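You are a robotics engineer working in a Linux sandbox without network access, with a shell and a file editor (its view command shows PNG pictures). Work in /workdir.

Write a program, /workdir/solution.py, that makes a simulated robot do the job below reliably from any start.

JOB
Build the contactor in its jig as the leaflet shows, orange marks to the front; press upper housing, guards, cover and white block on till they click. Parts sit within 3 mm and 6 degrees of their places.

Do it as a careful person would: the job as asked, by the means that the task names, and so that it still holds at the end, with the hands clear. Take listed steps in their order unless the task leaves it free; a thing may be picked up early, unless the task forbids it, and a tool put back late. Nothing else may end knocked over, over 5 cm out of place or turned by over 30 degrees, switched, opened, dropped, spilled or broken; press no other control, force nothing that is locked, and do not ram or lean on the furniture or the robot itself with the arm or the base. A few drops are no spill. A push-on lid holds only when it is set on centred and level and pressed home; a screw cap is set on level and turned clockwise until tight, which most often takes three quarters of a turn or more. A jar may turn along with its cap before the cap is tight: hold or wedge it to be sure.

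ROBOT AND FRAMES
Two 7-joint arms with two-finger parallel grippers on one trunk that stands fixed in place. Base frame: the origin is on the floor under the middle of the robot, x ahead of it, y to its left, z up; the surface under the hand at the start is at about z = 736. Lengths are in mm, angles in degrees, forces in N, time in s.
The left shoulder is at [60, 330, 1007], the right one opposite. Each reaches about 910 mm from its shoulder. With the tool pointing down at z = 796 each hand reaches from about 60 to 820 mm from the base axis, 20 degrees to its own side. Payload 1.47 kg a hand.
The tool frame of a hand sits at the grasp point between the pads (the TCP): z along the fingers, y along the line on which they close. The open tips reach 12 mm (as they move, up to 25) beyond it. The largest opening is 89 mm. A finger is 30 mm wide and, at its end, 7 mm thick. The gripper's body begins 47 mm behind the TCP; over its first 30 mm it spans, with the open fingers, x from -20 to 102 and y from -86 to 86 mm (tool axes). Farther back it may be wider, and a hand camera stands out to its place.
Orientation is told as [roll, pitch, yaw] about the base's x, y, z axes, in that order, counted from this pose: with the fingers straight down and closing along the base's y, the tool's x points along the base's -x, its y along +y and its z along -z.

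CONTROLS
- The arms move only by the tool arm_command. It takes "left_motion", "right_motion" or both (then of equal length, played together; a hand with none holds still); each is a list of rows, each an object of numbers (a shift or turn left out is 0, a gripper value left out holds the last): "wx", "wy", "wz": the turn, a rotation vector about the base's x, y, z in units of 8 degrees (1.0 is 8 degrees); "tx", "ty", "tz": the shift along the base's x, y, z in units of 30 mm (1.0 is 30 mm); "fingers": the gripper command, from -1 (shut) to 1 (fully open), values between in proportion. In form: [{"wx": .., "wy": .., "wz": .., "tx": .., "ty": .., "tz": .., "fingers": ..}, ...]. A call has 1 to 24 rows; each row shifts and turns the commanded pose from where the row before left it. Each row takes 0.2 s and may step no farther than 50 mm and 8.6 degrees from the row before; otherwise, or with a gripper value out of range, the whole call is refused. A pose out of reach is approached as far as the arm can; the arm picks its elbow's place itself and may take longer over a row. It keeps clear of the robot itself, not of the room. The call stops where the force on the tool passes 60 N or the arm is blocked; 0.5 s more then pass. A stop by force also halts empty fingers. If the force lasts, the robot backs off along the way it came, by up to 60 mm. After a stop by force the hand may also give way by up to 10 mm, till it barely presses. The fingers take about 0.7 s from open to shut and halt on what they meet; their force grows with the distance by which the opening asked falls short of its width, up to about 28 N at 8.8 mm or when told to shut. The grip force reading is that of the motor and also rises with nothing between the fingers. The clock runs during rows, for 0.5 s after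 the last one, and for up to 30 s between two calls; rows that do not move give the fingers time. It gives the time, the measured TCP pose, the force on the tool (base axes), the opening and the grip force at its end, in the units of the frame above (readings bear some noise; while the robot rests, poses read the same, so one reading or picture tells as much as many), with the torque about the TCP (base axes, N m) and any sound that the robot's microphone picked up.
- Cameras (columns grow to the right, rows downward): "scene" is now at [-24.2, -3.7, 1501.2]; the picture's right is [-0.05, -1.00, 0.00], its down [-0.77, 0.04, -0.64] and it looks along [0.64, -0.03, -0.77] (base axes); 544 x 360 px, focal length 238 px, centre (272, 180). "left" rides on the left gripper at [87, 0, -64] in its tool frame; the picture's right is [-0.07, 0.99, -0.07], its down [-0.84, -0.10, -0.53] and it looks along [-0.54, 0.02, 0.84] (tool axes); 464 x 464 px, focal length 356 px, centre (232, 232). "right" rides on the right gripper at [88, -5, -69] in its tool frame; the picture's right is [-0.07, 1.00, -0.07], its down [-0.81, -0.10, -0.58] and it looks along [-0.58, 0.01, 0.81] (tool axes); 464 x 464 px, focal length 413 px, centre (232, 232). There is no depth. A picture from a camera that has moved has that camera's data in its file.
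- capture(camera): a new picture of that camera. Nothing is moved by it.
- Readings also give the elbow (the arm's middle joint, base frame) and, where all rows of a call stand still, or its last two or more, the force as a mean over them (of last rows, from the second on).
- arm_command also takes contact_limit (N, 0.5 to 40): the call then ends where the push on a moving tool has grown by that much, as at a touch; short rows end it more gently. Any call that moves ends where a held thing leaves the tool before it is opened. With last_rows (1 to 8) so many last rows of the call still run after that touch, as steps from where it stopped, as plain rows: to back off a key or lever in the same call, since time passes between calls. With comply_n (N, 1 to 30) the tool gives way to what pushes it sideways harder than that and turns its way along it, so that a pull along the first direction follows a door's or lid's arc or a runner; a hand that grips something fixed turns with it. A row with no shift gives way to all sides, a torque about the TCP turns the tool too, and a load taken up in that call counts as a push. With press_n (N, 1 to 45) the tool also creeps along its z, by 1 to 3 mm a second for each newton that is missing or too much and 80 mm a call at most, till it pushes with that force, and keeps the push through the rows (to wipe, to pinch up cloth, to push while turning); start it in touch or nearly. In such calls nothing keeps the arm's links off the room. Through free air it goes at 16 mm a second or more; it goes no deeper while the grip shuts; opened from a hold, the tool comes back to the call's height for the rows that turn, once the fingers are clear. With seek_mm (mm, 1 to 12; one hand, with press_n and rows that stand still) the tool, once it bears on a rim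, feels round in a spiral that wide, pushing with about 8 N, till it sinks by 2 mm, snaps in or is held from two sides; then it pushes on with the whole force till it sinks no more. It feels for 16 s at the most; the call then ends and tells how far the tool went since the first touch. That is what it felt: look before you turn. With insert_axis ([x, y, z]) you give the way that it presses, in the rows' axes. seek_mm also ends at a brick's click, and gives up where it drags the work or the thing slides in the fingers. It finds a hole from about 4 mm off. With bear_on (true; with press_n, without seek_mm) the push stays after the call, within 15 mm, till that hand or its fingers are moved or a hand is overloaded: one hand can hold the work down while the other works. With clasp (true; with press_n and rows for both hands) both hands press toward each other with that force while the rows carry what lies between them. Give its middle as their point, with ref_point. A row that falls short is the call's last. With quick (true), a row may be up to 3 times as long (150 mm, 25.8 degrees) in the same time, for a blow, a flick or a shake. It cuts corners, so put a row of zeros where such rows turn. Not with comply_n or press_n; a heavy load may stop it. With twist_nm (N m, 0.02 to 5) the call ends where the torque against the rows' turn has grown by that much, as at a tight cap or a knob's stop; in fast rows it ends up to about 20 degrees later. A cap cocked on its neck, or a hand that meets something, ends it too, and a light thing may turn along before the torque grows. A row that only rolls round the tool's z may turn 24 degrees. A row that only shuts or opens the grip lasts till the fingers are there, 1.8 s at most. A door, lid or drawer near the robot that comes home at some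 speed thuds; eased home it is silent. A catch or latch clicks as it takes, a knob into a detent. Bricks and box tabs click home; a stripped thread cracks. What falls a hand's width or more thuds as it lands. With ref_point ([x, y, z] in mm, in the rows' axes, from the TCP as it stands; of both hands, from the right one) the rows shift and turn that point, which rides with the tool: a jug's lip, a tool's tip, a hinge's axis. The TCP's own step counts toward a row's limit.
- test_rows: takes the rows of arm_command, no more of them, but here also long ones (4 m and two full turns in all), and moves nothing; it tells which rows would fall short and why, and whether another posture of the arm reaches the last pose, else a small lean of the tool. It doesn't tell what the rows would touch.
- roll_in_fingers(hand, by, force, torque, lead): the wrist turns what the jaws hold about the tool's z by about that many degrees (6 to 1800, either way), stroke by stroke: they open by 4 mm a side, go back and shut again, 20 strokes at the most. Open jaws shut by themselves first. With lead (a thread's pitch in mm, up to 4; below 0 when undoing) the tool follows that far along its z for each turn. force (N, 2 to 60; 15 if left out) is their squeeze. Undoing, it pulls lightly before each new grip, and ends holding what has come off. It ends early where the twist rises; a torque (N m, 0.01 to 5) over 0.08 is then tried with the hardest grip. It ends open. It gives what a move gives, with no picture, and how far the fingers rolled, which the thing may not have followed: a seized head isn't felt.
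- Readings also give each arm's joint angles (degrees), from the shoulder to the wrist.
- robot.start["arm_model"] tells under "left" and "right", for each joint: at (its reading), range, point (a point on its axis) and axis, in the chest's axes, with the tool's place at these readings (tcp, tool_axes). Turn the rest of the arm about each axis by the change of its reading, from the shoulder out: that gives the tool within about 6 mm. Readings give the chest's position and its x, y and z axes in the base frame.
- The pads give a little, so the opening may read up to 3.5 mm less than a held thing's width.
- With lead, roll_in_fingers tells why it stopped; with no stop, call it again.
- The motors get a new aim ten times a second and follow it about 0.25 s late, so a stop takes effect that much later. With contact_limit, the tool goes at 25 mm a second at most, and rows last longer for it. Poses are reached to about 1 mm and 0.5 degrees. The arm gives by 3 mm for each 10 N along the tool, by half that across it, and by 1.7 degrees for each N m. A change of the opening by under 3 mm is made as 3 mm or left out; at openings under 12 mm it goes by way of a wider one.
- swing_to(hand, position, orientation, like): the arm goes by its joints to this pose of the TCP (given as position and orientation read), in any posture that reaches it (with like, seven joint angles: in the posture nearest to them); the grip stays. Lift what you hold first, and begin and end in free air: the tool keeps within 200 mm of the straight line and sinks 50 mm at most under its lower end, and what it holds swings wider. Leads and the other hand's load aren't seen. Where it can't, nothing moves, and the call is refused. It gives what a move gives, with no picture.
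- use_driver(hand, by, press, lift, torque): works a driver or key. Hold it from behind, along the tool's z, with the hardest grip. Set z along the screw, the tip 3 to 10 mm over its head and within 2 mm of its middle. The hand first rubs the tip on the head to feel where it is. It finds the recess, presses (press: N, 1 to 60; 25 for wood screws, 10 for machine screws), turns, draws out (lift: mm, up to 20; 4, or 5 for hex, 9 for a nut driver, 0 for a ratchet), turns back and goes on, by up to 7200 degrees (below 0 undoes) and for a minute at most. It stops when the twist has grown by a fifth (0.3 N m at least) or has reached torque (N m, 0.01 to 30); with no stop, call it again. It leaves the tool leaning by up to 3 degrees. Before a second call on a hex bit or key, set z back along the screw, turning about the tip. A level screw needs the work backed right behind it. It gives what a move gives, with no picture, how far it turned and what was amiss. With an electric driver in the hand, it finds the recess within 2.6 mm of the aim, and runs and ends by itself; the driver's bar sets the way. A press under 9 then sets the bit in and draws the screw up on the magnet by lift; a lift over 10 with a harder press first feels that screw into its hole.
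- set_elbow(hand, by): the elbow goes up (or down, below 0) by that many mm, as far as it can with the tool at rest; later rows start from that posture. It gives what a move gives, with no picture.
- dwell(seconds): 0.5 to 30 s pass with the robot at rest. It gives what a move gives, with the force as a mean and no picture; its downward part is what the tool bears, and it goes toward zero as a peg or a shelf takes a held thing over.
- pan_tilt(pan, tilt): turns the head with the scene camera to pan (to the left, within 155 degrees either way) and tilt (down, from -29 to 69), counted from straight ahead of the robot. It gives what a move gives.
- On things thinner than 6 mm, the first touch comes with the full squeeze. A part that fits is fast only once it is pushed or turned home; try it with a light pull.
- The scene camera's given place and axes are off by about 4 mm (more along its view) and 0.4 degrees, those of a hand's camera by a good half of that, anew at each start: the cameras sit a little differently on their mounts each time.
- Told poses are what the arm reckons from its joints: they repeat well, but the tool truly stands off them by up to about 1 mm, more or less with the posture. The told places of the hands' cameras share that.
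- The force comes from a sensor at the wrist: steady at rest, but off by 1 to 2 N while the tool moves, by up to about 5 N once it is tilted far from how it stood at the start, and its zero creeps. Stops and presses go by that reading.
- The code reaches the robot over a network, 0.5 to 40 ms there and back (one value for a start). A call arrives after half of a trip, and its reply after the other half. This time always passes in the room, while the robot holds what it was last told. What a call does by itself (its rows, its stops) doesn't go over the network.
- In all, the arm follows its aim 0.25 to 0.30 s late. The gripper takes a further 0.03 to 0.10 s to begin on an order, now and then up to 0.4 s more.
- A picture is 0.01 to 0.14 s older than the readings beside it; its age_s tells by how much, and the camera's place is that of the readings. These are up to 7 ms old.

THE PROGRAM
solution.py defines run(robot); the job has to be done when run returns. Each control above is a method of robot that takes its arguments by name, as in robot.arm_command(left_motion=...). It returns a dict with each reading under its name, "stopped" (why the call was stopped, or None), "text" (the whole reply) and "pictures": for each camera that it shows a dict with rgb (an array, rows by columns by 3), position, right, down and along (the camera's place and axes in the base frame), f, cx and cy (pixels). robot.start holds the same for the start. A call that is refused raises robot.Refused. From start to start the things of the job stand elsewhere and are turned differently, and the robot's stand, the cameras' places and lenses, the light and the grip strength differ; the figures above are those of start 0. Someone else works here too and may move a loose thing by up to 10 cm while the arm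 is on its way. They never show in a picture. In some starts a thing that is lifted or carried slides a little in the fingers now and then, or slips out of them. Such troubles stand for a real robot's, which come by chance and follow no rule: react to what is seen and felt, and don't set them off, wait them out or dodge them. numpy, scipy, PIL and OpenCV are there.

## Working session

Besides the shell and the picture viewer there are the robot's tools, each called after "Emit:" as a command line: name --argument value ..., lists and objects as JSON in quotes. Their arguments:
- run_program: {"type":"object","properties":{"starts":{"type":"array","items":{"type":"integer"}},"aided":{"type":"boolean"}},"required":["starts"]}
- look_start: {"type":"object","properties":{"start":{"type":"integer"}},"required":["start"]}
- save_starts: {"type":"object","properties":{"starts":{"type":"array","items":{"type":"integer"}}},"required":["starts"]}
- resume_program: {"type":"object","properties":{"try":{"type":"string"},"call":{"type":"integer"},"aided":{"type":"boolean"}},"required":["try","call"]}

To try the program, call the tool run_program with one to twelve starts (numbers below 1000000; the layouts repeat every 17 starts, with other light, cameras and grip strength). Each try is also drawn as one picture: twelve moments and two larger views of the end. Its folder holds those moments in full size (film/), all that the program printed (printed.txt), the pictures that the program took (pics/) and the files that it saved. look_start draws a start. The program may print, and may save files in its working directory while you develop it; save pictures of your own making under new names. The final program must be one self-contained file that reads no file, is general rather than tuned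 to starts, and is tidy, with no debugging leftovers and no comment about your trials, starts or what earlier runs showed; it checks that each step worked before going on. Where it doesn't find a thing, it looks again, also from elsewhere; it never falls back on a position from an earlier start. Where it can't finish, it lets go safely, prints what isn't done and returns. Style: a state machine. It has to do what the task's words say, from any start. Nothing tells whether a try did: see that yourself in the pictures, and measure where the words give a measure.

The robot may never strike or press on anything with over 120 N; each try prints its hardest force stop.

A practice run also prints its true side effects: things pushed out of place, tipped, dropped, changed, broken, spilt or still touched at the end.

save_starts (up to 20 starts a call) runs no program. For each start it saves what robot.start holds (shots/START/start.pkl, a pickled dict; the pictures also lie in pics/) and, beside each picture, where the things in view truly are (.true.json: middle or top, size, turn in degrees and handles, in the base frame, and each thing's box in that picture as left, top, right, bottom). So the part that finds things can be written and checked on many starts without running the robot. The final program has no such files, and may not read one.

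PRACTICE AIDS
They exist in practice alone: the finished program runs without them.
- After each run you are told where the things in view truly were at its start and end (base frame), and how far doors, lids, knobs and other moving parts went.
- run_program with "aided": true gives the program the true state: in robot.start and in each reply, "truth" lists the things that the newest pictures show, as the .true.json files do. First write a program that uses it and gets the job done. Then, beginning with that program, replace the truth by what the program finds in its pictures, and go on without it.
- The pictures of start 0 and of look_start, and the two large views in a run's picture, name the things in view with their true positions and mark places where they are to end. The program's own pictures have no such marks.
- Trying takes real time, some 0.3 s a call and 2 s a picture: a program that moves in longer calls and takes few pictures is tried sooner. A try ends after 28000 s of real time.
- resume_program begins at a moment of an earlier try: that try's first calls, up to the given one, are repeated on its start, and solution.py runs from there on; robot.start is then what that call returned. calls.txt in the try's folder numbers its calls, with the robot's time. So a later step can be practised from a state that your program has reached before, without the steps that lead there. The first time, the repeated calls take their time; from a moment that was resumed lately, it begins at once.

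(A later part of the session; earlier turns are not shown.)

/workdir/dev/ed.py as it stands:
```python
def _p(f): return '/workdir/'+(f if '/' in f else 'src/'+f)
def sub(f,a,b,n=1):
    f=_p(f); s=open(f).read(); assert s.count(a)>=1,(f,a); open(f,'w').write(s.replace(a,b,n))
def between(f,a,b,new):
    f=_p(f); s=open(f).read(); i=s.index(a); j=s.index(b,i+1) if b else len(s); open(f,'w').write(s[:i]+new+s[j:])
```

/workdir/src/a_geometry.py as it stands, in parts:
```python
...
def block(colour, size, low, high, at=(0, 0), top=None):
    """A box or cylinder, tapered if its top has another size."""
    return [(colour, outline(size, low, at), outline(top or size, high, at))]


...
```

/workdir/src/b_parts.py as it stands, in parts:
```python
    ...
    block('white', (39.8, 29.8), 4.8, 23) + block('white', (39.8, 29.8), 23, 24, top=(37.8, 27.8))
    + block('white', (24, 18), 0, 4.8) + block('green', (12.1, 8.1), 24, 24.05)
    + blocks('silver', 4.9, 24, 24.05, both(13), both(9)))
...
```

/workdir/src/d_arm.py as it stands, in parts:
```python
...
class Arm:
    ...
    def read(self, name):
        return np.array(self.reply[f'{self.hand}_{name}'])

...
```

```bash
cd /workdir && sed -n 331,620p src/f_job.py; cat build.sh; cat dev/sab.py; cat dev/log.py
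```

```text
        return self.survey

    def survey(self):
        """Finds the parts on the next tray."""
        bench, found = self.bench, []
        tray = bench.trays[self.surveyed]
        tray.pose[2, 3], tray.scale = bench.floor, bench.scale
        views = self.look_round(tray.point(Z * 15))
        fit(views, [(tray, tray.pose, (20, 20, 0, 0, 0, 5))], blur=12)
        for part in sorted(TRAY_PARTS[tray.shape.colour], key=lambda part: -part.shape.radius):
            unseen = Body(part.shape, tray.pose, bench.scale)
            score, body = locate(views, unseen, spun(period=180 if part.period > 90 else 1),
                                 grid(part.shape, tray.pose[:3, 3], 170), found, rise=0.7)
            if body: LOG.body('survey %.2f' % score, body)  #dev
            if score < SEEN:
                bench.lose(unseen)
                continue
            if part.period == 360:
                face_forward(views, body, [tray, *found])
            found.append(body)
        if len(found) < len(TRAY_PARTS[tray.shape.colour]) / 2:
            return self.look_over_bench
        measure_tray(views, tray, found)
        LOG.keep('survey', views, [tray, *found])  #dev
        bench.loose += found
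        self.surveyed += 1
        return self.calibrate if self.surveyed < len(bench.trays) else self.choose

    def choose(self):
        """Picks the next part of the leaflet, or one that has fallen in its way, and the arm that takes it."""
        bench = self.bench
        if len(bench.built) == len(STEPS):
            return self.finish
        LOG('=====', len(bench.built), bench.step.part.name, self.tries[len(bench.built)])  #dev
        if bench.lost:
            return self.find
        self.count_try()
        strays = [body for body in bench.loose if bench.is_in_the_way(body)]
        if len(strays) == 1 and bench.is_seated(strays[0]):
            self.body = strays[0]
            return self.inspect
        self.make_plan(strays or [body for body in bench.loose if body.shape is bench.step.part.shape])
        self.use(self.plan.arm)
        return self.approach

    def approach(self):
        """Measures the part from close by."""
        arm, body, others = self.arm, self.body, self.bench.others(self.body)
        winding = arm.winding(self.plan.body.pose @ self.plan.grip.pose)
        aside = min((w for w in (winding - 90, winding + 90) if 25 < w < 335), key=lambda w: abs(w - arm.winding(arm.aim)))
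        views = [self.look_at(body.middle, 205, w) for w in (aside, winding)]
        tilt = 3 * (abs(body.pose[2, :3]).max() < 0.99999)
        score, seen = best_fit(views, jostled(body, angle=0), (4, 4, 0.7 + tilt, tilt, tilt, 4), others, enough=SURE - 0.1)
        LOG.body('close %.2f' % score, seen)  #dev
        LOG.keep('close', views, [seen], others)  #dev
        if score < SEEN:
            self.bench.lose(body)
            return self.choose
        body.pose = seen.pose
        if PARTS[body.shape].period == 360 and face_forward(views, body, others) < 0.2:
            face_forward(self.look_round(body.middle, 205), body, others)
        self.make_plan([body])
        return self.grasp if self.plan.arm is arm else self.choose

    def grasp(self):
        """Makes sure that the part is still there, takes it and lifts it off."""
        arm, plan, body, bench = self.arm, self.plan, self.plan.body, self.bench
        tool = body.pose @ plan.grip.pose
        height = body.corners[:, 2].max() + 5 - min(apply(tool, f.corners)[:, 2].min() for f in fingers_at(plan.grip.width))
        above = pose(height * unit(Z - tool[2, 1] * tool[:3, 1])) @ tool
        if not self.travel(arm.eased(raised(above, max(0, arm.aim[2, 3] - above[2, 3] - 20))), opening=plan.opening):
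            arm.failures.append(tool)
            return self.choose
        if arm.move(above, step=5, contact_limit=5):
            return self.back_out
        view, seen = arm.look(), body.copy()
        fit([view], [(seen, pose(body.middle), (2, 2, 0, 0, 0, 2))], blur=3)
        LOG('hover %.2f' % agreement([view], seen), seen.middle - body.middle, (inverse(above) @ arm.tool)[:3, 3])  #dev
        LOG.keep('hover', [view], [seen])  #dev
        if agreement([view], seen, bench.others(self.body)) < 0.2 or gap(seen, body) > 4:
            return self.choose
        arm.feel(tool, step=2.5)
        where = inverse(arm.tool) @ body.pose
        LOG('grasp', (inverse(tool) @ arm.tool)[:3, 3])  #dev
        if not arm.is_at(raised(tool, np.clip((arm.tool - tool)[2, 3], 0, max(0, plan.grip.depth - 9)))):
            return self.back_out
        arm.set_opening(plan.grip.width - SQUEEZE)
        LOG('grip', arm.opening - plan.grip.width)  #dev
        if abs(arm.opening - plan.grip.width) > 2.5:
            return self.back_out
        bench.loose.remove(self.body)
        self.held = Body(body.shape, where, bench.scale, riding=True)
        self.held.pose = pose(Y * (self.held.copy(inverse(plan.grip.pose)).middle - self.held.middle)) @ where
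        self.misses = 0
        arm.move(raised(above, 15), step=10, rest=0)
        return self.carry

    def back_out(self):
        """Gives up a grasp that met something else than expected."""
        self.arm.failures.append(self.plan.body.pose @ self.plan.grip.pose)
        self.arm.set_opening(self.plan.opening)
        self.arm.move(raised(self.arm.aim, 40), step=10)
        self.bench.lose(self.body)
        return self.choose

    def carry(self):
        target = self.plan.target
        goal = raised(target.pose @ inverse(self.held.pose), target.lift)
        LOG.sabotage('carry', goal)  #dev
        arrived = self.holding and self.travel(goal, step=30, rest=2)
        if not self.holding:
            return self.dropped
        if not arrived:
            self.count_try(3)
            return self.take_back
        return self.align

    def align(self):
        """Measures the part in the fingers, where it may have slid, and its guide below in one picture."""
        arm, held, bench = self.arm, self.held, self.bench
        view = arm.look()
        score, seen = best_fit([view], [held], (3, 0.5, 0.4, 1, 4, 1))
        LOG('align %.2f' % score, (seen.pose - held.pose)[:3, 3], turn_of((seen.pose @ inverse(held.pose))[:3, :3]))  #dev
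        LOG.keep('align', [view], [seen, bench.guide], bench.built, prior=held.pose, guide=bench.guide.pose)  #dev
        if held.shape is not SPRING:
            slides = [held.copy(pose(-arm.tool[2, :3] * drop) @ swing(Z * 15, Y * angle) @ held.pose)
                      for angle in (0, 7, -7, 15, -15) for drop in (0, 3, 6, 9)]
            slid_score, slid = best_fit([view], slides, (3, 1, 3, 3, 5, 2), enough=0.7)
            if slid_score > max(score + 0.15, 0.45):
                LOG('SLID %.2f' % slid_score, slid.middle - held.middle, turn_of((slid.pose @ inverse(held.pose))[:3, :3]))  #dev
                held.pose = slid.pose
            elif score < 0.2 and self.plan.target.is_seat:
                return self.take_back
            else:
                held.pose = blend(held.pose, seen.pose, max(0, score))
        LOG.body('held', held.copy(arm.tool @ held.pose))  #dev
        if not self.plan.target.is_seat:
            return self.set_down
        guide = bench.guide
        score, seen = best_fit([view], [guide], (2, 2, 0.3, 0, 0, 2), [held, *bench.others(guide)])
        LOG('guide %.2f' % score, (inverse(guide.pose) @ seen.pose)[:3, 3])  #dev
        guide.pose = blend(guide.pose, seen.pose, np.clip(1.3 * score, 0, 1))
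        return self.insert

    def insert(self):
        """Lowers the part into its seat, and lets go only once it is down."""
        arm, held = self.arm, self.held
        seat = self.bench.seat_for(arm.tool @ held.pose)
        tool = seat @ inverse(held.pose)
        tool = LOG.spoil(tool)  #dev
        is_down = self.lower(pose(turn(Z * heading_of(tool))[:, :2] @ TRIAL_SHIFTS[self.misses]) @ tool)
        if not self.holding:
            return self.dropped
        if not is_down:
            self.misses += 1
            arm.move(raised(arm.aim, self.bench.step.part.lead), step=5)
            return self.carry if self.misses < len(TRIAL_SHIFTS) else self.take_back
        LOG('insert', self.misses, (inverse(seat) @ arm.tool @ held.pose)[:3, 3])  #dev
        self.release(seat, 5)
        return self.inspect

    def inspect(self):
        """Checks in two pictures that the part sits in its seat."""
        arm, body, bench = self.arm, self.body, self.bench
        winding = arm.winding(arm.aim)
        views = [self.look_at(body.middle, 205, w) for w in (winding, winding + np.copysign(90, 180 - winding))]
        score, seen = best_fit(views, jostled(body), (3, 3, 3, 3, 3, 3), bench.others(body), enough=SURE - 0.1)
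        if PARTS[body.shape].period == 360:
            face_forward(views, seen, bench.others(body))
        LOG.body('built %.2f' % score, seen)  #dev
        LOG.keep('inspect', views, [seen], bench.others(body))  #dev
        if score < SEEN:
            bench.lose(body)
            return self.choose
        body.pose = seen.pose
        if not bench.is_seated(body):
            return self.choose
        if not self.clicked:
            return self.press
        bench.loose.remove(body)
        bench.built.append(body)
        return self.choose

    def press(self):
        """Presses the part straight down, harder and harder, until it clicks."""
        body, press = self.body, self.bench.step.part.press
        if not press:
            raise Stuck('a part that had clicked home has come loose')
        self.count_try(2)
        arm, tool = plan_press(self.arms, body, self.arm)
        self.use(arm)
        if not self.travel(raised(tool, 22), opening=press.opening * body.scale, rest=3):
            return self.inspect
        unloaded = arm.read('force')
        arm.feel(raised(tool, -5), limit=3)
        LOG('top', (arm.tool - tool)[:3, 3])  #dev
        if length((arm.tool - tool)[:3, 3]) < 4.5:
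            for load in PRESS_LOADS:
                if arm.bear(body.point(Z * press.height), unloaded + Z * load, firmly=True) or self.clicked:
                    break
            arm.bear(body.point(Z * press.height), unloaded, firmly=True)
        LOG('top after', (arm.tool - tool)[:3, 3], 'clicked', self.clicked)  #dev
        for _ in range(2):
            arm.move(raised(tool, 22), step=8)
        return self.inspect

    def take_back(self):
        """Sends the held part back to a tray, to be gripped anew."""
        self.arm.failures.append(self.plan.target.pose @ self.plan.grip.pose)
        grip = self.plan.grip._replace(pose=inverse(self.held.pose))
        target = plan_setting(self.arm, grip, self.bench.stopovers(self.plan.body), self.bench.surroundings(), 140)[1]
        self.plan = self.plan._replace(target=target or Target(0, self.plan.body.pose, 25, self.bench.floor))
        LOG('TAKE BACK', bool(target))  #dev
        return self.carry

    def set_down(self):
        where = self.plan.target.pose
        tool = where @ inverse(self.held.pose)
        self.arm.move(raised(tool, 20), contact_limit=5)
        self.arm.feel(raised(tool, -6), limit=3)
        LOG('set down', (self.arm.tool - tool)[:3, 3])  #dev
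        self.release(where, 14)
        self.bench.lose(self.body)
        return self.choose

    def dropped(self):
        bench, where = self.bench, self.arm.tool @ self.held.pose
        LOG('DROPPED', where[:3, 3], self.arm.opening)  #dev
        where[2, 3] = bench.seat[2, 3] if length((where - bench.seat)[:2, 3]) < 10 else bench.floor
        bench.lose(Body(self.held.shape, where, bench.scale))
        self.held = None
        self.arm.move(self.arm.eased(raised(self.arm.aim, 40)), step=10)
        return self.choose

    def find(self):
        """Looks for a lost part where it was last known, then farther off."""
        bench = self.bench
        body = bench.lost[0]
        last = np.array([*body.middle[:2], bench.floor + 15])
        ring = [last + turn(Z * angle) @ X * 230 for angle in range(0, 360, 60)]
        visited = []
        for centre in sorted([last, *(thing.middle for thing in (bench.jig, *bench.trays))], key=lambda p: length(p - last)) + ring:
            if any(length(centre - other) < 60 for other in visited) or centre[0] > FARTHEST:
                continue
            visited.append(centre)
            self.use(min(self.arms, key=lambda arm: length(centre - arm.shoulder) - 60 * (arm is self.arm)))
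            views = self.look_round(centre)
            bench.take_stock(views)
            LOG.keep('find', views, [body], bench.things, centre=centre, built=len(bench.built))  #dev
            for score, guess in bench.guesses(views, body, centre):
                if guess: LOG.body('  guess %.2f' % score, guess)  #dev
                found = score > 0.22 and self.identify(guess)
                if found:
                    bench.lost.remove(body)
                    bench.loose.append(found)
                    return self.choose
        raise Stuck(f'the {PARTS[body.shape].name} is nowhere to be seen')

    def give_up(self):
        """Lays down what the hand holds and tells what is left to do."""
        print('Not built in:', ', '.join(step.part.name for step in STEPS[len(self.bench.built):]))
        if self.held:
            self.take_back()
            self.travel(raised(self.plan.target.pose @ inverse(self.held.pose), self.plan.target.lift), step=30)
            self.set_down()
        return self.finish

    def finish(self):
        self.use(None)


def run(robot):
    robot = LOG.wrap(robot)  #dev
    job = Job(robot)
    LOG.job = job  #dev
    state, fallback = job.clear_view, job.give_up
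    while state:
        try:
            state = state()
        except (Stuck, robot.Refused) as trouble:
            print('The job cannot go on:', trouble)
            LOG('STUCK', trouble)  #dev
            state, fallback = fallback, None
#!/bin/bash
cd /workdir
if [ "$1" = final ]; then cat src/[a-z]_*.py | grep -v '#dev$' > solution.py; else cat src/[a-z]_*.py dev/log.py "$@" > solution.py; fi
python -m py_compile solution.py && wc -l solution.py; rm -rf __pycache__


# deliberate drops, to practise the recovery
_cmd = Arm.command
LOG.armed = False; LOG.done = set(); LOG.rng = None
def _sabotage(when, goal=None):
    job = LOG.job; k = len(job.bench.built)
    if LOG.rng is None:
        LOG.rng = np.random.default_rng(int(abs(job.bench.jig.pose[0, 3]) * 1000)); LOG.which = set(LOG.rng.choice(SAB_STEPS, SAB_N, replace=False))
    if k in LOG.which and k not in LOG.done:
        LOG.done.add(k); LOG.armed = True
LOG.sabotage = _sabotage
def _command(arm, rows, **options):
    if not LOG.armed: return _cmd(arm, rows, **options)
    LOG.armed = False; r = LOG.rng; w = LOG.job.plan.grip.width
    k = int(r.uniform(*SAB_SHARE) * (len(rows) - 2)); f = lambda o: {'fingers': float(np.clip(2 * o / WIDEST - 1, -1, 1))}
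    tilt = []
    if r.random() < SAB_TILT:
        ax = unit(r.normal(size=2)); tilt = [{'wx': ax[0], 'wy': ax[1], 'tz': 0.2}] * 4
    _cmd(arm, rows[:min(k, 14)] + tilt + [row | f(w + 25) for row in rows[k:k + 2]] + [f(w + 25)] * 2)
    if tilt: _cmd(arm, [{'wx': -ax[0], 'wy': -ax[1]}] * 4)
    _cmd(arm, [{'tz': 0.7}] + [f(w - 12)] * 2)
    LOG('SABOTAGE', k, len(rows), bool(tilt))
    return 'the held thing left the tool'
Arm.command = _command
SAB_STEPS, SAB_N, SAB_SHARE, SAB_TILT = [1, 2, 3, 4, 5, 7, 8, 10, 11, 12, 13], 5, (0, 0.6), 0.6


import pickle, time, traceback
np.set_printoptions(precision=1, suppress=True, linewidth=170)
NAMES = {LOWER: 'lower housing', CORE: 'laminated core', COIL: 'contactor coil', SPRING: 'return spring', ARMATURE: 'armature',
         BRIDGE: 'contact bridge', UPPER: 'upper housing', GUARD: 'terminal guard', COVER: 'arc cover', AUXILIARY: 'auxiliary block',
         JIG: 'jig', MAGNET_TRAY: 'magnet parts tray', TOP_TRAY: 'top parts tray'}
class Log:
    def __init__(s): s.f = None; s.truth = []; s.n = 0; s.k = 0; s.bears = []
    def __call__(s, *a):
        s.f.write(' '.join('%.2f' % x if isinstance(x, (float, np.floating)) else str(x) for x in a) + '\n'); s.f.flush()
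    def wrap(s, robot):
        s.f = open('log.txt', 'w'); s.keys = set(robot.start) | {'truth', 'left_mean force', 'right_mean force'} | {h + " joints allow a turn about the tool's z of" for h in ('left', 'right')}
        class R:
            def __getattr__(r, name):
                x = getattr(robot, name)
                if name in ('start', 'Refused'): return x
                def f(**k):
                    d = x(**k); s.n += 1
                    if name == 'capture':
                        s.truth = (s.truth + [d.get('truth', [])])[-3:]
                        for p in d['pictures'].values(): p['call'] = s.n; p['truth'] = d.get('truth', [])
                    return d
                return f
        return R()
    def call(s, arm, rows, options):
        d = arm.reply
        s('    #%d t%.0f' % (s.n, d['time_s']), arm.hand[0], len(rows), *options.items(), arm.read('position'), 'F', arm.read('force'), 'w', arm.opening, 'j', arm.read('joint angles').round().astype(int),
          ('TOUCH' if 'as much as was asked' in (d['stopped'] or '') else (d['stopped'] or '')[:90]), *['%s: %s' % (k, d[k]) for k in d if k not in s.keys and not k.startswith('stop')])
    def body(s, tag, b):
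        T = [t for L in s.truth[-1:] for t in L if t['name'] == NAMES[b.shape]] or [t for L in s.truth for t in L if t['name'] == NAMES[b.shape]]
        if not T: return s(tag, NAMES[b.shape], b.middle, yaw_of(b.pose), 'tilt', tilt_of(b.pose))
        t = min(T, key=lambda t: length(b.middle - t['centre']))
        s(tag, NAMES[b.shape], t['centre'], 'err', b.middle - t['centre'], wrap(yaw_of(b.pose) - t['yaw'], PARTS[b.shape].period), 'tilt', tilt_of(b.pose), t['tilt'])
    def error(s, b):
        return min([length(b.middle - t['centre']) for L in s.truth[-1:] for t in L if t['name'] == NAMES[b.shape]], default=99)
    def spoil(s, tool): return tool
    def sabotage(s, when, goal=None): pass
    def bear(s, arm, force):
        s('    # bear', force[2], arm.read('force') - force, arm.read('ft_torque').tolist(), arm.tool[:3, 3], lean_of(arm.tool), arm.reply.get('heard', ''))
    def keep(s, tag, views, bodies, hiding=(), **more):
        B = lambda L: [(NAMES.get(b.shape) or (b.shape.colour, b.shape.high), b.pose.copy(), b.scale, b.riding) for b in L]
        s.k += 1
        pickle.dump(dict(more, tag=tag, step=len(s.job.bench.built), views=[(v.source, v.arm.mount, v.arm.lens, v.arm.cast, v.arm.offset, v.opening) for v in views],
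                         bodies=B(bodies), hiding=B([b for b in hiding if b not in bodies])), open('k%03d_%s.pkl' % (s.k, tag), 'wb'))
LOG = Log()
_view_init = View.__init__
def _init(v, picture, arm=None):
    _view_init(v, picture, arm); v.source = picture; v.opening = arm.opening if arm else None
View.__init__ = _init
_run = run
def run(robot):
    try: _run(robot)
    except Exception: LOG(traceback.format_exc()); print(traceback.format_exc()[-600:])
    LOG('cpu', time.process_time())
```

```bash
cd /workdir && python - <<'E'
exec(open('/workdir/dev/ed.py').read())
sub('b_parts.py', "+ block('white', (24, 18), 0, 4.8)", "+ block('black', (24, 18), 0, 4.8)")
E
./build.sh && ls -d tries/* 2>/dev/null | tail -3; ls; df -h . | tail -1; cat dev/brief.py
```

```text
1811 solution.py
build.sh
dev
pics
runs
shots
solution.py
src
start0
view
/dev/vda        252G  6.2G   75G   8% /
import sys,re,glob
# prints, for each run, only the steps that did not go straight through
for run in sorted(glob.glob('/workdir/runs/'+sys.argv[1]),key=lambda f:(f.split('_start')[0],int(f.split('start')[1]))):
    L=[l.rstrip() for l in open(run+'/log.txt')]
    N=int(sys.argv[2]) if len(sys.argv)>2 else 12
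    print('##',run.split('/')[-1],L[-1],*[l for l in L if l.startswith('STUCK')],'snaps',sum(l.startswith('    #') and not l.startswith('    # bear') and 'snap' in l for l in L))
    steps={}; k=-1
    for l in L:
        if l.startswith('====='): k=int(l.split()[1])
        if l.startswith('    #'):
            if l.startswith('    # bear') or 'press_n' in l and 'pop' not in l: continue
            m=[w for w in ('left the tool','out of reach','pop','thud','blocked','passed','leant') if w in l]
            if m: l=' '.join(l.split()[:2]+m)
            else: continue
        steps.setdefault(k,[]).append(re.sub(' +',' ',l).replace('[ ','[').replace('.0,',',').replace('.0]',']').replace(' ]',']'))
    for k,S in steps.items():
        n=lambda t:sum(l.startswith(t) for l in S)
        if (k>=0 and (n('=====')>1 or n('align')!=1 or n('top [')>1 or n('SLID'))) or n('#') or n('Traceback'):
            head=S[0].replace('=====','')
            S=[re.sub(r' (lower housing|laminated core|contactor coil|return spring|armature|contact bridge|upper housing|terminal guard|arc cover|auxiliary block) \[',' [',l) for l in S if not l.startswith(('grasp','grip','held',' File',' ~',' ^',' try',' state',' raise','cpu','Trace','insert','=====','guide','scene',' jig view','top ','seated',' flips',' lower','close 0.5','close 0.6','close 0.7','close 0.8','close 0.9','hover 0.4','hover 0.5','hover 0.6','hover 0.7','hover 0.8','hover 0.9','align 0.6','align 0.7','align 0.8','align 0.9'))]
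            S=[l if not l.startswith('plan') else ' '.join(l.split()[:2]+[l.split()[4][0]]+l.split()[-2:]).replace(' True','') for l in S]
            S=[l.split(' [')[0] if l.startswith(('close','hover','align')) else l for l in S]
            S=[re.sub(r' \[[^]]*\] err','',l) if l.startswith(('built',' guess')) else l for l in S]
            S=[l for i,l in enumerate(S) if not (l.startswith('plan') and i+1<len(S) and S[i+1].startswith('plan'))]
            S=[l[:10] if re.match('built 0.[6-9]',l) else l for l in S]
            S=[re.sub(r'-?\d\d+\.\d+|-?[1-9]\.\d+|(?<![a-zT] )-?0\.\d*',lambda m:'%d'%round(float(m.group())),l).strip() for l in S]
            def ident(l):
                m=re.match(r'IDENT \[.*?\] err \[(.*?)\] (\S+) tilt (\S+) (\S+)',l)
                if not m: return l
                e=max(abs(float(x)) for x in m[1].split()); a,b=float(m[3]),float(m[4])
                return 'ID%.0f'%b if e<=3 and (abs(a-b)<5 or 'spring' in head and abs(180-a-b)<5) else l
            S=[ident(l) if l.startswith('IDENT') else 'g'+l.split()[1] if l.startswith('guess') else 'down' if re.match(r'set down \[(-?[012]\.? ?)*\]',l) else l.replace('plan ','').replace('STOPOVER','S') for l in S]
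            print('  ',head,':',' | '.join(S[:N]),'...' if len(S)>N else '')
```

Emit:
run_program --starts '[144,145,146,147,148,149,150,151,152,153,154,155]' --aided true

```text
start 144: the program ran to its end; ended at 766 s after 411 calls; force stops 0; side effects: none; picture: runs/016_start144/film.png
truly, at the start (base frame, mm): lower housing middle [496.0, -374.0, 755.0], turned -82.0 degrees; laminated core middle [604.0, -347.0, 757.0], turned 41.0 degrees; contactor coil middle [575.0, -307.0, 756.0], turned -10.0 degrees; return spring middle [557.0, -262.0, 766.0], turned -63.0 degrees; return spring middle [546.0, -206.0, 766.0], turned 27.0 degrees; armature middle [458.0, -295.0, 761.0], turned -147.0 degrees; contact bridge middle [631.0, 83.0, 750.0], turned -43.0 degrees; contact bridge middle [648.0, 127.0, 750.0], turned -4.0 degrees; contact bridge middle [652.0, 206.0, 750.0], turned -86.0 degrees; upper housing middle [497.0, 170.0, 769.0], turned -107.0 degrees; terminal guard middle [652.0, 245.0, 754.0], turned -176.0 degrees; terminal guard middle [584.0, 268.0, 754.0], turned -155.0 degrees; arc cover middle [503.0, 283.0, 762.0], turned -124.0 degrees; auxiliary block middle [558.0, 155.0, 755.0], turned -1.0 degrees; top parts tray middle [571.0, 205.0, 744.0], turned 80.0 degrees; magnet parts tray middle [528.0, -321.0, 747.0], turned 107.0 degrees
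truly, at the end (base frame, mm): lower housing middle [615.0, -63.0, 761.0], turned -97.0 degrees; upper housing middle [615.0, -63.0, 791.0], turned -97.0 degrees; terminal guard middle [638.0, -66.0, 822.0], turned 83.0 degrees; terminal guard middle [592.0, -60.0, 822.0], turned 83.0 degrees; arc cover middle [615.0, -63.0, 830.0], turned 83.0 degrees; auxiliary block middle [615.0, -63.0, 856.0], turned 84.0 degrees; magnet parts tray middle [528.0, -321.0, 747.0], turned 107.0 degrees

start 145: the program ran to its end; ended at 1024 s after 565 calls; force stops 0; side effects: none; picture: runs/016_start145/film.png
truly, at the start (base frame, mm): lower housing middle [622.0, -207.0, 749.0], turned 108.0 degrees; laminated core middle [545.0, -214.0, 751.0], turned 143.0 degrees; contactor coil middle [541.0, -302.0, 750.0], turned -82.0 degrees; return spring middle [581.0, -325.0, 760.0], turned 150.0 degrees; return spring middle [593.0, -373.0, 760.0], turned -157.0 degrees; armature middle [673.0, -352.0, 755.0], turned -87.0 degrees; contact bridge middle [404.0, 305.0, 743.0], turned 134.0 degrees; contact bridge middle [441.0, 280.0, 743.0], turned -43.0 degrees; contact bridge middle [424.0, 245.0, 743.0], turned 43.0 degrees; upper housing middle [545.0, 325.0, 762.0], turned -64.0 degrees; terminal guard middle [451.0, 183.0, 748.0], turned -37.0 degrees; terminal guard middle [520.0, 194.0, 748.0], turned -71.0 degrees; arc cover middle [585.0, 217.0, 755.0], turned -88.0 degrees; auxiliary block middle [491.0, 282.0, 748.0], turned 18.0 degrees; top parts tray middle [512.0, 249.0, 738.0], turned -79.0 degrees; magnet parts tray middle [609.0, -286.0, 740.0], turned -73.0 degrees
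truly, at the end (base frame, mm): lower housing middle [603.0, -46.0, 754.0], turned -88.0 degrees; upper housing middle [603.0, -46.0, 784.0], turned -88.0 degrees; terminal guard middle [626.0, -45.0, 816.0], turned 92.0 degrees; terminal guard middle [580.0, -47.0, 816.0], turned -88.0 degrees; arc cover middle [603.0, -46.0, 823.0], turned -88.0 degrees; auxiliary block middle [603.0, -46.0, 849.0], turned -88.0 degrees

start 146: the program ran to its end; ended at 701 s after 385 calls; force stops 0; side effects: none; picture: runs/016_start146/film.png
truly, at the start (base frame, mm): lower housing middle [666.0, 369.0, 751.0], turned -69.0 degrees; laminated core middle [545.0, 371.0, 754.0], turned -74.0 degrees; contactor coil middle [578.0, 288.0, 753.0], turned 38.0 degrees; return spring middle [596.0, 254.0, 763.0], turned 58.0 degrees; return spring middle [566.0, 222.0, 763.0], turned 0.0 degrees; armature middle [715.0, 245.0, 758.0], turned -35.0 degrees; contact bridge middle [558.0, -122.0, 746.0], turned 167.0 degrees; contact bridge middle [570.0, -171.0, 746.0], turned 53.0 degrees; contact bridge middle [555.0, -223.0, 746.0], turned 27.0 degrees; upper housing middle [714.0, -164.0, 766.0], turned -92.0 degrees; terminal guard middle [587.0, -299.0, 751.0], turned -123.0 degrees; terminal guard middle [633.0, -296.0, 751.0], turned 91.0 degrees; arc cover middle [699.0, -303.0, 758.0], turned -39.0 degrees; auxiliary block middle [641.0, -183.0, 751.0], turned 48.0 degrees; top parts tray middle [649.0, -236.0, 741.0], turned -89.0 degrees; magnet parts tray middle [633.0, 311.0, 743.0], turned -75.0 degrees
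truly, at the end (base frame, mm): lower housing middle [609.0, 51.0, 757.0], turned -80.0 degrees; laminated core middle [610.0, 50.0, 764.0], turned -81.0 degrees; contactor coil middle [609.0, 51.0, 772.0], turned -81.0 degrees; return spring middle [616.0, 15.0, 772.0], turned 101.0 degrees; return spring middle [603.0, 86.0, 772.0], turned -151.0 degrees; armature middle [609.0, 51.0, 801.0], turned -81.0 degrees; contact bridge middle [614.0, 27.0, 816.0], turned -80.0 degrees; upper housing middle [609.0, 51.0, 788.0], turned -80.0 degrees; terminal guard middle [586.0, 47.0, 820.0], turned 99.0 degrees; arc cover middle [609.0, 51.0, 827.0], turned 100.0 degrees; auxiliary block middle [609.0, 51.0, 854.0], turned 100.0 degrees

start 147: the program ran to its end; ended at 778 s after 424 calls; force stops 0; side effects: none; picture: runs/016_start147/film.png
truly, at the start (base frame, mm): lower housing middle [599.0, -277.0, 761.0], turned -81.0 degrees; laminated core middle [704.0, -320.0, 764.0], turned 126.0 degrees; contactor coil middle [681.0, -247.0, 763.0], turned 98.0 degrees; armature middle [563.0, -195.0, 768.0], turned -135.0 degrees; contact bridge middle [689.0, 231.0, 756.0], turned -54.0 degrees; contact bridge middle [648.0, 297.0, 756.0], turned -4.0 degrees; contact bridge middle [657.0, 351.0, 756.0], turned -170.0 degrees; upper housing middle [540.0, 253.0, 775.0], turned -79.0 degrees; terminal guard middle [589.0, 413.0, 761.0], turned -65.0 degrees; terminal guard middle [573.0, 377.0, 761.0], turned -51.0 degrees; arc cover middle [493.0, 348.0, 767.0], turned -49.0 degrees; auxiliary block middle [605.0, 284.0, 761.0], turned -116.0 degrees; top parts tray middle [582.0, 315.0, 751.0], turned 115.0 degrees
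truly, at the end (base frame, mm): lower housing middle [643.0, 35.0, 767.0], turned -79.0 degrees; upper housing middle [643.0, 35.0, 796.0], turned -79.0 degrees; terminal guard middle [665.0, 39.0, 826.0], turned -79.0 degrees; terminal guard middle [621.0, 30.0, 826.0], turned -79.0 degrees; arc cover middle [643.0, 35.0, 833.0], turned -79.0 degrees; auxiliary block middle [643.0, 35.0, 858.0], turned -80.0 degrees; top parts tray middle [582.0, 315.0, 751.0], turned 115.0 degrees

start 148: the program ran to its end; ended at 746 s after 391 calls; force stops 0; side effects: none; picture: runs/016_start148/film.png
truly, at the start (base frame, mm): lower housing middle [575.0, -296.0, 765.0], turned -103.0 degrees; laminated core middle [683.0, -357.0, 768.0], turned -179.0 degrees; contactor coil middle [677.0, -264.0, 767.0], turned -99.0 degrees; return spring middle [701.0, -213.0, 776.0], turned 146.0 degrees; armature middle [596.0, -192.0, 772.0], turned 35.0 degrees; contact bridge middle [649.0, 225.0, 760.0], turned -51.0 degrees; contact bridge middle [677.0, 275.0, 760.0], turned -16.0 degrees; contact bridge middle [670.0, 312.0, 760.0], turned 148.0 degrees; upper housing middle [546.0, 236.0, 779.0], turned -78.0 degrees; terminal guard middle [645.0, 373.0, 764.0], turned -36.0 degrees; terminal guard middle [607.0, 360.0, 764.0], turned -19.0 degrees; arc cover middle [517.0, 367.0, 771.0], turned -66.0 degrees; auxiliary block middle [602.0, 269.0, 765.0], turned -83.0 degrees; top parts tray middle [592.0, 303.0, 754.0], turned 102.0 degrees
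truly, at the end (base frame, mm): lower housing middle [590.0, 21.0, 771.0], turned -85.0 degrees; upper housing middle [590.0, 21.0, 802.0], turned -85.0 degrees; terminal guard middle [567.0, 19.0, 833.0], turned -85.0 degrees; terminal guard middle [613.0, 23.0, 833.0], turned 95.0 degrees; arc cover middle [590.0, 21.0, 841.0], turned 95.0 degrees; auxiliary block middle [590.0, 21.0, 867.0], turned -85.0 degrees; top parts tray middle [592.0, 303.0, 754.0], turned 102.0 degrees

start 149: the program ran to its end; ended at 805 s after 439 calls; force stops 0; side effects: none; picture: runs/016_start149/film.png
truly, at the start (base frame, mm): lower housing middle [608.0, -267.0, 757.0], turned 68.0 degrees; laminated core middle [689.0, -323.0, 760.0], turned 154.0 degrees; contactor coil middle [698.0, -276.0, 759.0], turned -44.0 degrees; armature middle [626.0, -188.0, 764.0], turned 150.0 degrees; contact bridge middle [655.0, 149.0, 753.0], turned 156.0 degrees; contact bridge middle [664.0, 195.0, 753.0], turned 122.0 degrees; contact bridge middle [663.0, 242.0, 753.0], turned 135.0 degrees; upper housing middle [546.0, 168.0, 772.0], turned -53.0 degrees; terminal guard middle [641.0, 320.0, 757.0], turned 40.0 degrees; terminal guard middle [579.0, 300.0, 757.0], turned -85.0 degrees; arc cover middle [510.0, 279.0, 764.0], turned -54.0 degrees; auxiliary block middle [612.0, 214.0, 757.0], turned 137.0 degrees; top parts tray middle [587.0, 249.0, 747.0], turned 102.0 degrees
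truly, at the end (base frame, mm): lower housing middle [676.0, 26.0, 763.0], turned -80.0 degrees; upper housing middle [676.0, 26.0, 793.0], turned -79.0 degrees; terminal guard middle [698.0, 30.0, 824.0], turned 101.0 degrees; terminal guard middle [653.0, 22.0, 824.0], turned -79.0 degrees; arc cover middle [676.0, 26.0, 831.0], turned -79.0 degrees; auxiliary block middle [676.0, 26.0, 857.0], turned 101.0 degrees

start 150: the program ran to its end; ended at 746 s after 387 calls; force stops 0; side effects: none; picture: runs/016_start150/film.png
truly, at the start (base frame, mm): lower housing middle [639.0, 360.0, 748.0], turned -101.0 degrees; laminated core middle [509.0, 353.0, 751.0], turned -147.0 degrees; contactor coil middle [554.0, 316.0, 750.0], turned 158.0 degrees; return spring middle [539.0, 281.0, 759.0], turned 34.0 degrees; return spring middle [551.0, 204.0, 759.0], turned -126.0 degrees; armature middle [662.0, 236.0, 755.0], turned 3.0 degrees; contact bridge middle [529.0, -157.0, 743.0], turned -53.0 degrees; contact bridge middle [538.0, -192.0, 743.0], turned 21.0 degrees; contact bridge middle [535.0, -233.0, 743.0], turned 80.0 degrees; upper housing middle [660.0, -219.0, 763.0], turned 74.0 degrees; terminal guard middle [505.0, -320.0, 748.0], turned -115.0 degrees; terminal guard middle [556.0, -318.0, 748.0], turned 101.0 degrees; arc cover middle [613.0, -327.0, 755.0], turned -116.0 degrees; auxiliary block middle [583.0, -197.0, 748.0], turned -39.0 degrees; top parts tray middle [572.0, -267.0, 738.0], turned -110.0 degrees; magnet parts tray middle [595.0, 305.0, 740.0], turned -76.0 degrees
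truly, at the end (base frame, mm): lower housing middle [632.0, 0.0, 754.0], turned -86.0 degrees; laminated core middle [632.0, 0.0, 760.0], turned -86.0 degrees; contactor coil middle [632.0, 0.0, 769.0], turned -85.0 degrees; return spring middle [635.0, -35.0, 769.0], turned -53.0 degrees; return spring middle [630.0, 35.0, 769.0], turned 116.0 degrees; armature middle [633.0, 1.0, 797.0], turned 94.0 degrees; contact bridge middle [633.0, 1.0, 812.0], turned 94.0 degrees; contact bridge middle [634.0, -22.0, 812.0], turned 94.0 degrees; upper housing middle [632.0, 0.0, 784.0], turned -86.0 degrees; terminal guard middle [609.0, -1.0, 815.0], turned -85.0 degrees; arc cover middle [632.0, 0.0, 822.0], turned 94.0 degrees; auxiliary block middle [632.0, 0.0, 848.0], turned 94.0 degrees

start 151: the program ran to its end; ended at 718 s after 373 calls; force stops 0; side effects: none; picture: runs/016_start151/film.png
truly, at the start (base frame, mm): lower housing middle [579.0, -292.0, 763.0], turned 131.0 degrees; laminated core middle [487.0, -310.0, 765.0], turned 53.0 degrees; contactor coil middle [522.0, -357.0, 764.0], turned -86.0 degrees; return spring middle [541.0, -427.0, 774.0], turned -157.0 degrees; armature middle [644.0, -375.0, 769.0], turned -151.0 degrees; contact bridge middle [652.0, 296.0, 757.0], turned -38.0 degrees; contact bridge middle [613.0, 273.0, 757.0], turned -175.0 degrees; contact bridge middle [579.0, 261.0, 757.0], turned -124.0 degrees; upper housing middle [678.0, 166.0, 777.0], turned -156.0 degrees; terminal guard middle [526.0, 214.0, 762.0], turned 165.0 degrees; terminal guard middle [531.0, 154.0, 762.0], turned 31.0 degrees; arc cover middle [570.0, 116.0, 769.0], turned 41.0 degrees; auxiliary block middle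 [629.0, 210.0, 762.0], turned 12.0 degrees; top parts tray middle [600.0, 183.0, 752.0], turned -150.0 degrees; magnet parts tray middle [564.0, -358.0, 755.0], turned -61.0 degrees
truly, at the end (base frame, mm): lower housing middle [622.0, -101.0, 769.0], turned -100.0 degrees; upper housing middle [622.0, -101.0, 799.0], turned -100.0 degrees; terminal guard middle [599.0, -97.0, 830.0], turned -100.0 degrees; terminal guard middle [645.0, -105.0, 830.0], turned 80.0 degrees; arc cover middle [622.0, -101.0, 837.0], turned -100.0 degrees; auxiliary block middle [622.0, -101.0, 863.0], turned -100.0 degrees; magnet parts tray middle [564.0, -358.0, 755.0], turned -61.0 degrees

start 152: the program ran to its end; ended at 723 s after 388 calls; force stops 0; side effects: none; picture: runs/016_start152/film.png
truly, at the start (base frame, mm): lower housing middle [562.0, -234.0, 759.0], turned 105.0 degrees; laminated core middle [487.0, -162.0, 761.0], turned 146.0 degrees; contactor coil middle [454.0, -254.0, 760.0], turned 105.0 degrees; return spring middle [417.0, -267.0, 770.0], turned -58.0 degrees; armature middle [524.0, -340.0, 765.0], turned -58.0 degrees; contact bridge middle [543.0, 418.0, 753.0], turned 162.0 degrees; contact bridge middle [531.0, 369.0, 753.0], turned -58.0 degrees; contact bridge middle [501.0, 338.0, 753.0], turned -126.0 degrees; upper housing middle [652.0, 326.0, 773.0], turned 48.0 degrees; terminal guard middle [462.0, 271.0, 758.0], turned -120.0 degrees; terminal guard middle [533.0, 269.0, 758.0], turned 77.0 degrees; arc cover middle [589.0, 222.0, 765.0], turned -90.0 degrees; auxiliary block middle [575.0, 351.0, 758.0], turned -168.0 degrees; magnet parts tray middle [506.0, -265.0, 750.0], turned -106.0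 degrees; top parts tray middle [579.0, 298.0, 747.0], turned -118.0 degrees
truly, at the end (base frame, mm): lower housing middle [550.0, -24.0, 765.0], turned -93.0 degrees; upper housing middle [550.0, -24.0, 796.0], turned -93.0 degrees; terminal guard middle [574.0, -25.0, 829.0], turned -93.0 degrees; terminal guard middle [526.0, -23.0, 829.0], turned 87.0 degrees; arc cover middle [550.0, -24.0, 836.0], turned 87.0 degrees; auxiliary block middle [550.0, -24.0, 863.0], turned -93.0 degrees

start 153: the program ran to its end; ended at 662 s after 364 calls; force stops 0; side effects: none; picture: runs/016_start153/film.png
truly, at the start (base frame, mm): lower housing middle [660.0, 318.0, 752.0], turned 77.0 degrees; laminated core middle [559.0, 378.0, 754.0], turned 132.0 degrees; contactor coil middle [574.0, 312.0, 753.0], turned -26.0 degrees; return spring middle [531.0, 275.0, 763.0], turned -123.0 degrees; return spring middle [545.0, 233.0, 763.0], turned -85.0 degrees; armature middle [675.0, 203.0, 758.0], turned -68.0 degrees; contact bridge middle [523.0, -205.0, 746.0], turned 86.0 degrees; contact bridge middle [541.0, -247.0, 746.0], turned 39.0 degrees; contact bridge middle [559.0, -300.0, 746.0], turned -117.0 degrees; upper housing middle [667.0, -189.0, 766.0], turned 109.0 degrees; terminal guard middle [604.0, -370.0, 750.0], turned 153.0 degrees; terminal guard middle [644.0, -321.0, 750.0], turned -2.0 degrees; arc cover middle [700.0, -285.0, 758.0], turned 161.0 degrees; auxiliary block middle [572.0, -223.0, 751.0], turned 123.0 degrees; top parts tray middle [631.0, -259.0, 740.0], turned -63.0 degrees; magnet parts tray middle [615.0, 286.0, 743.0], turned -101.0 degrees
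truly, at the end (base frame, mm): lower housing middle [638.0, 12.0, 757.0], turned 99.0 degrees; laminated core middle [559.0, 378.0, 754.0], turned 132.0 degrees; contactor coil middle [574.0, 312.0, 753.0], turned -26.0 degrees; armature middle [675.0, 203.0, 758.0], turned -68.0 degrees; upper housing middle [667.0, -189.0, 766.0], turned 109.0 degrees; terminal guard middle [604.0, -370.0, 750.0], turned 153.0 degrees; terminal guard middle [644.0, -321.0, 750.0], turned -2.0 degrees; arc cover middle [700.0, -285.0, 758.0], turned 161.0 degrees; auxiliary block middle [572.0, -223.0, 751.0], turned 123.0 degrees
The job cannot go on: the lower housing does not go in
Not built in: lower housing, core, coil, spring, spring, armature, upper housing, contact bridge, contact bridge, contact bridge, guard, guard, cover, white block

start 154: the program ran to its end; ended at 2310 s after 1181 calls; force stops 0; side effects: none; picture: runs/016_start154/film.png
truly, at the start (base frame, mm): lower housing middle [635.0, 379.0, 752.0], turned 96.0 degrees; laminated core middle [523.0, 442.0, 755.0], turned 0.0 degrees; contactor coil middle [534.0, 383.0, 754.0], turned 175.0 degrees; return spring middle [502.0, 318.0, 764.0], turned -106.0 degrees; return spring middle [518.0, 262.0, 764.0], turned 46.0 degrees; armature middle [630.0, 296.0, 759.0], turned 21.0 degrees; contact bridge middle [526.0, -61.0, 746.0], turned 156.0 degrees; contact bridge middle [555.0, -81.0, 746.0], turned -60.0 degrees; contact bridge middle [555.0, -122.0, 746.0], turned 23.0 degrees; upper housing middle [686.0, -38.0, 767.0], turned 111.0 degrees; terminal guard middle [607.0, -214.0, 751.0], turned 53.0 degrees; terminal guard middle [655.0, -183.0, 751.0], turned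 -112.0 degrees; arc cover middle [715.0, -155.0, 759.0], turned 101.0 degrees; auxiliary block middle [604.0, -99.0, 752.0], turned -25.0 degrees; top parts tray middle [639.0, -124.0, 741.0], turned -72.0 degrees; magnet parts tray middle [579.0, 350.0, 744.0], turned -97.0 degrees
truly, at the end (base frame, mm): lower housing middle [624.0, 112.0, 758.0], turned -84.0 degrees; armature middle [624.0, 112.0, 803.0], turned 96.0 degrees; upper housing middle [624.0, 112.0, 790.0], turned -84.0 degrees; terminal guard middle [648.0, 115.0, 822.0], turned 96.0 degrees; terminal guard middle [600.0, 110.0, 822.0], turned -84.0 degrees; arc cover middle [626.0, -181.0, 780.0], turned -175.0 degrees; auxiliary block middle [606.0, -100.0, 752.0], turned -25.0 degrees; magnet parts tray middle [580.0, 350.0, 744.0], turned -97.0 degrees
The job cannot go on: the cover does not go in
Not built in: cover, white block

start 155: the program ran to its end; ended at 881 s after 443 calls; force stops 0; side effects: none; picture: runs/016_start155/film.png
truly, at the start (base frame, mm): lower housing middle [653.0, -327.0, 756.0], turned -95.0 degrees; laminated core middle [504.0, -342.0, 759.0], turned 62.0 degrees; contactor coil middle [540.0, -365.0, 758.0], turned 164.0 degrees; return spring middle [524.0, -462.0, 767.0], turned -36.0 degrees; return spring middle [561.0, -466.0, 767.0], turned -83.0 degrees; armature middle [674.0, -441.0, 763.0], turned 99.0 degrees; contact bridge middle [506.0, 203.0, 751.0], turned -57.0 degrees; contact bridge middle [496.0, 148.0, 751.0], turned -96.0 degrees; contact bridge middle [496.0, 111.0, 751.0], turned 86.0 degrees; upper housing middle [636.0, 148.0, 770.0], turned 109.0 degrees; terminal guard middle [516.0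, 12.0, 755.0], turned 31.0 degrees; terminal guard middle [572.0, 39.0, 755.0], turned 89.0 degrees; arc cover middle [639.0, 17.0, 763.0], turned -90.0 degrees; auxiliary block middle [567.0, 128.0, 756.0], turned -163.0 degrees; top parts tray middle [583.0, 95.0, 745.0], turned -90.0 degrees; magnet parts tray middle [592.0, -396.0, 748.0], turned -85.0 degrees
truly, at the end (base frame, mm): lower housing middle [621.0, -162.0, 762.0], turned -94.0 degrees; upper housing middle [621.0, -162.0, 793.0], turned -94.0 degrees; terminal guard middle [645.0, -164.0, 824.0], turned -94.0 degrees; terminal guard middle [598.0, -160.0, 824.0], turned 86.0 degrees; arc cover middle [621.0, -162.0, 832.0], turned -94.0 degrees; auxiliary block middle [621.0, -162.0, 858.0], turned 85.0 degrees; magnet parts tray middle [592.0, -396.0, 748.0], turned -85.0 degrees
```

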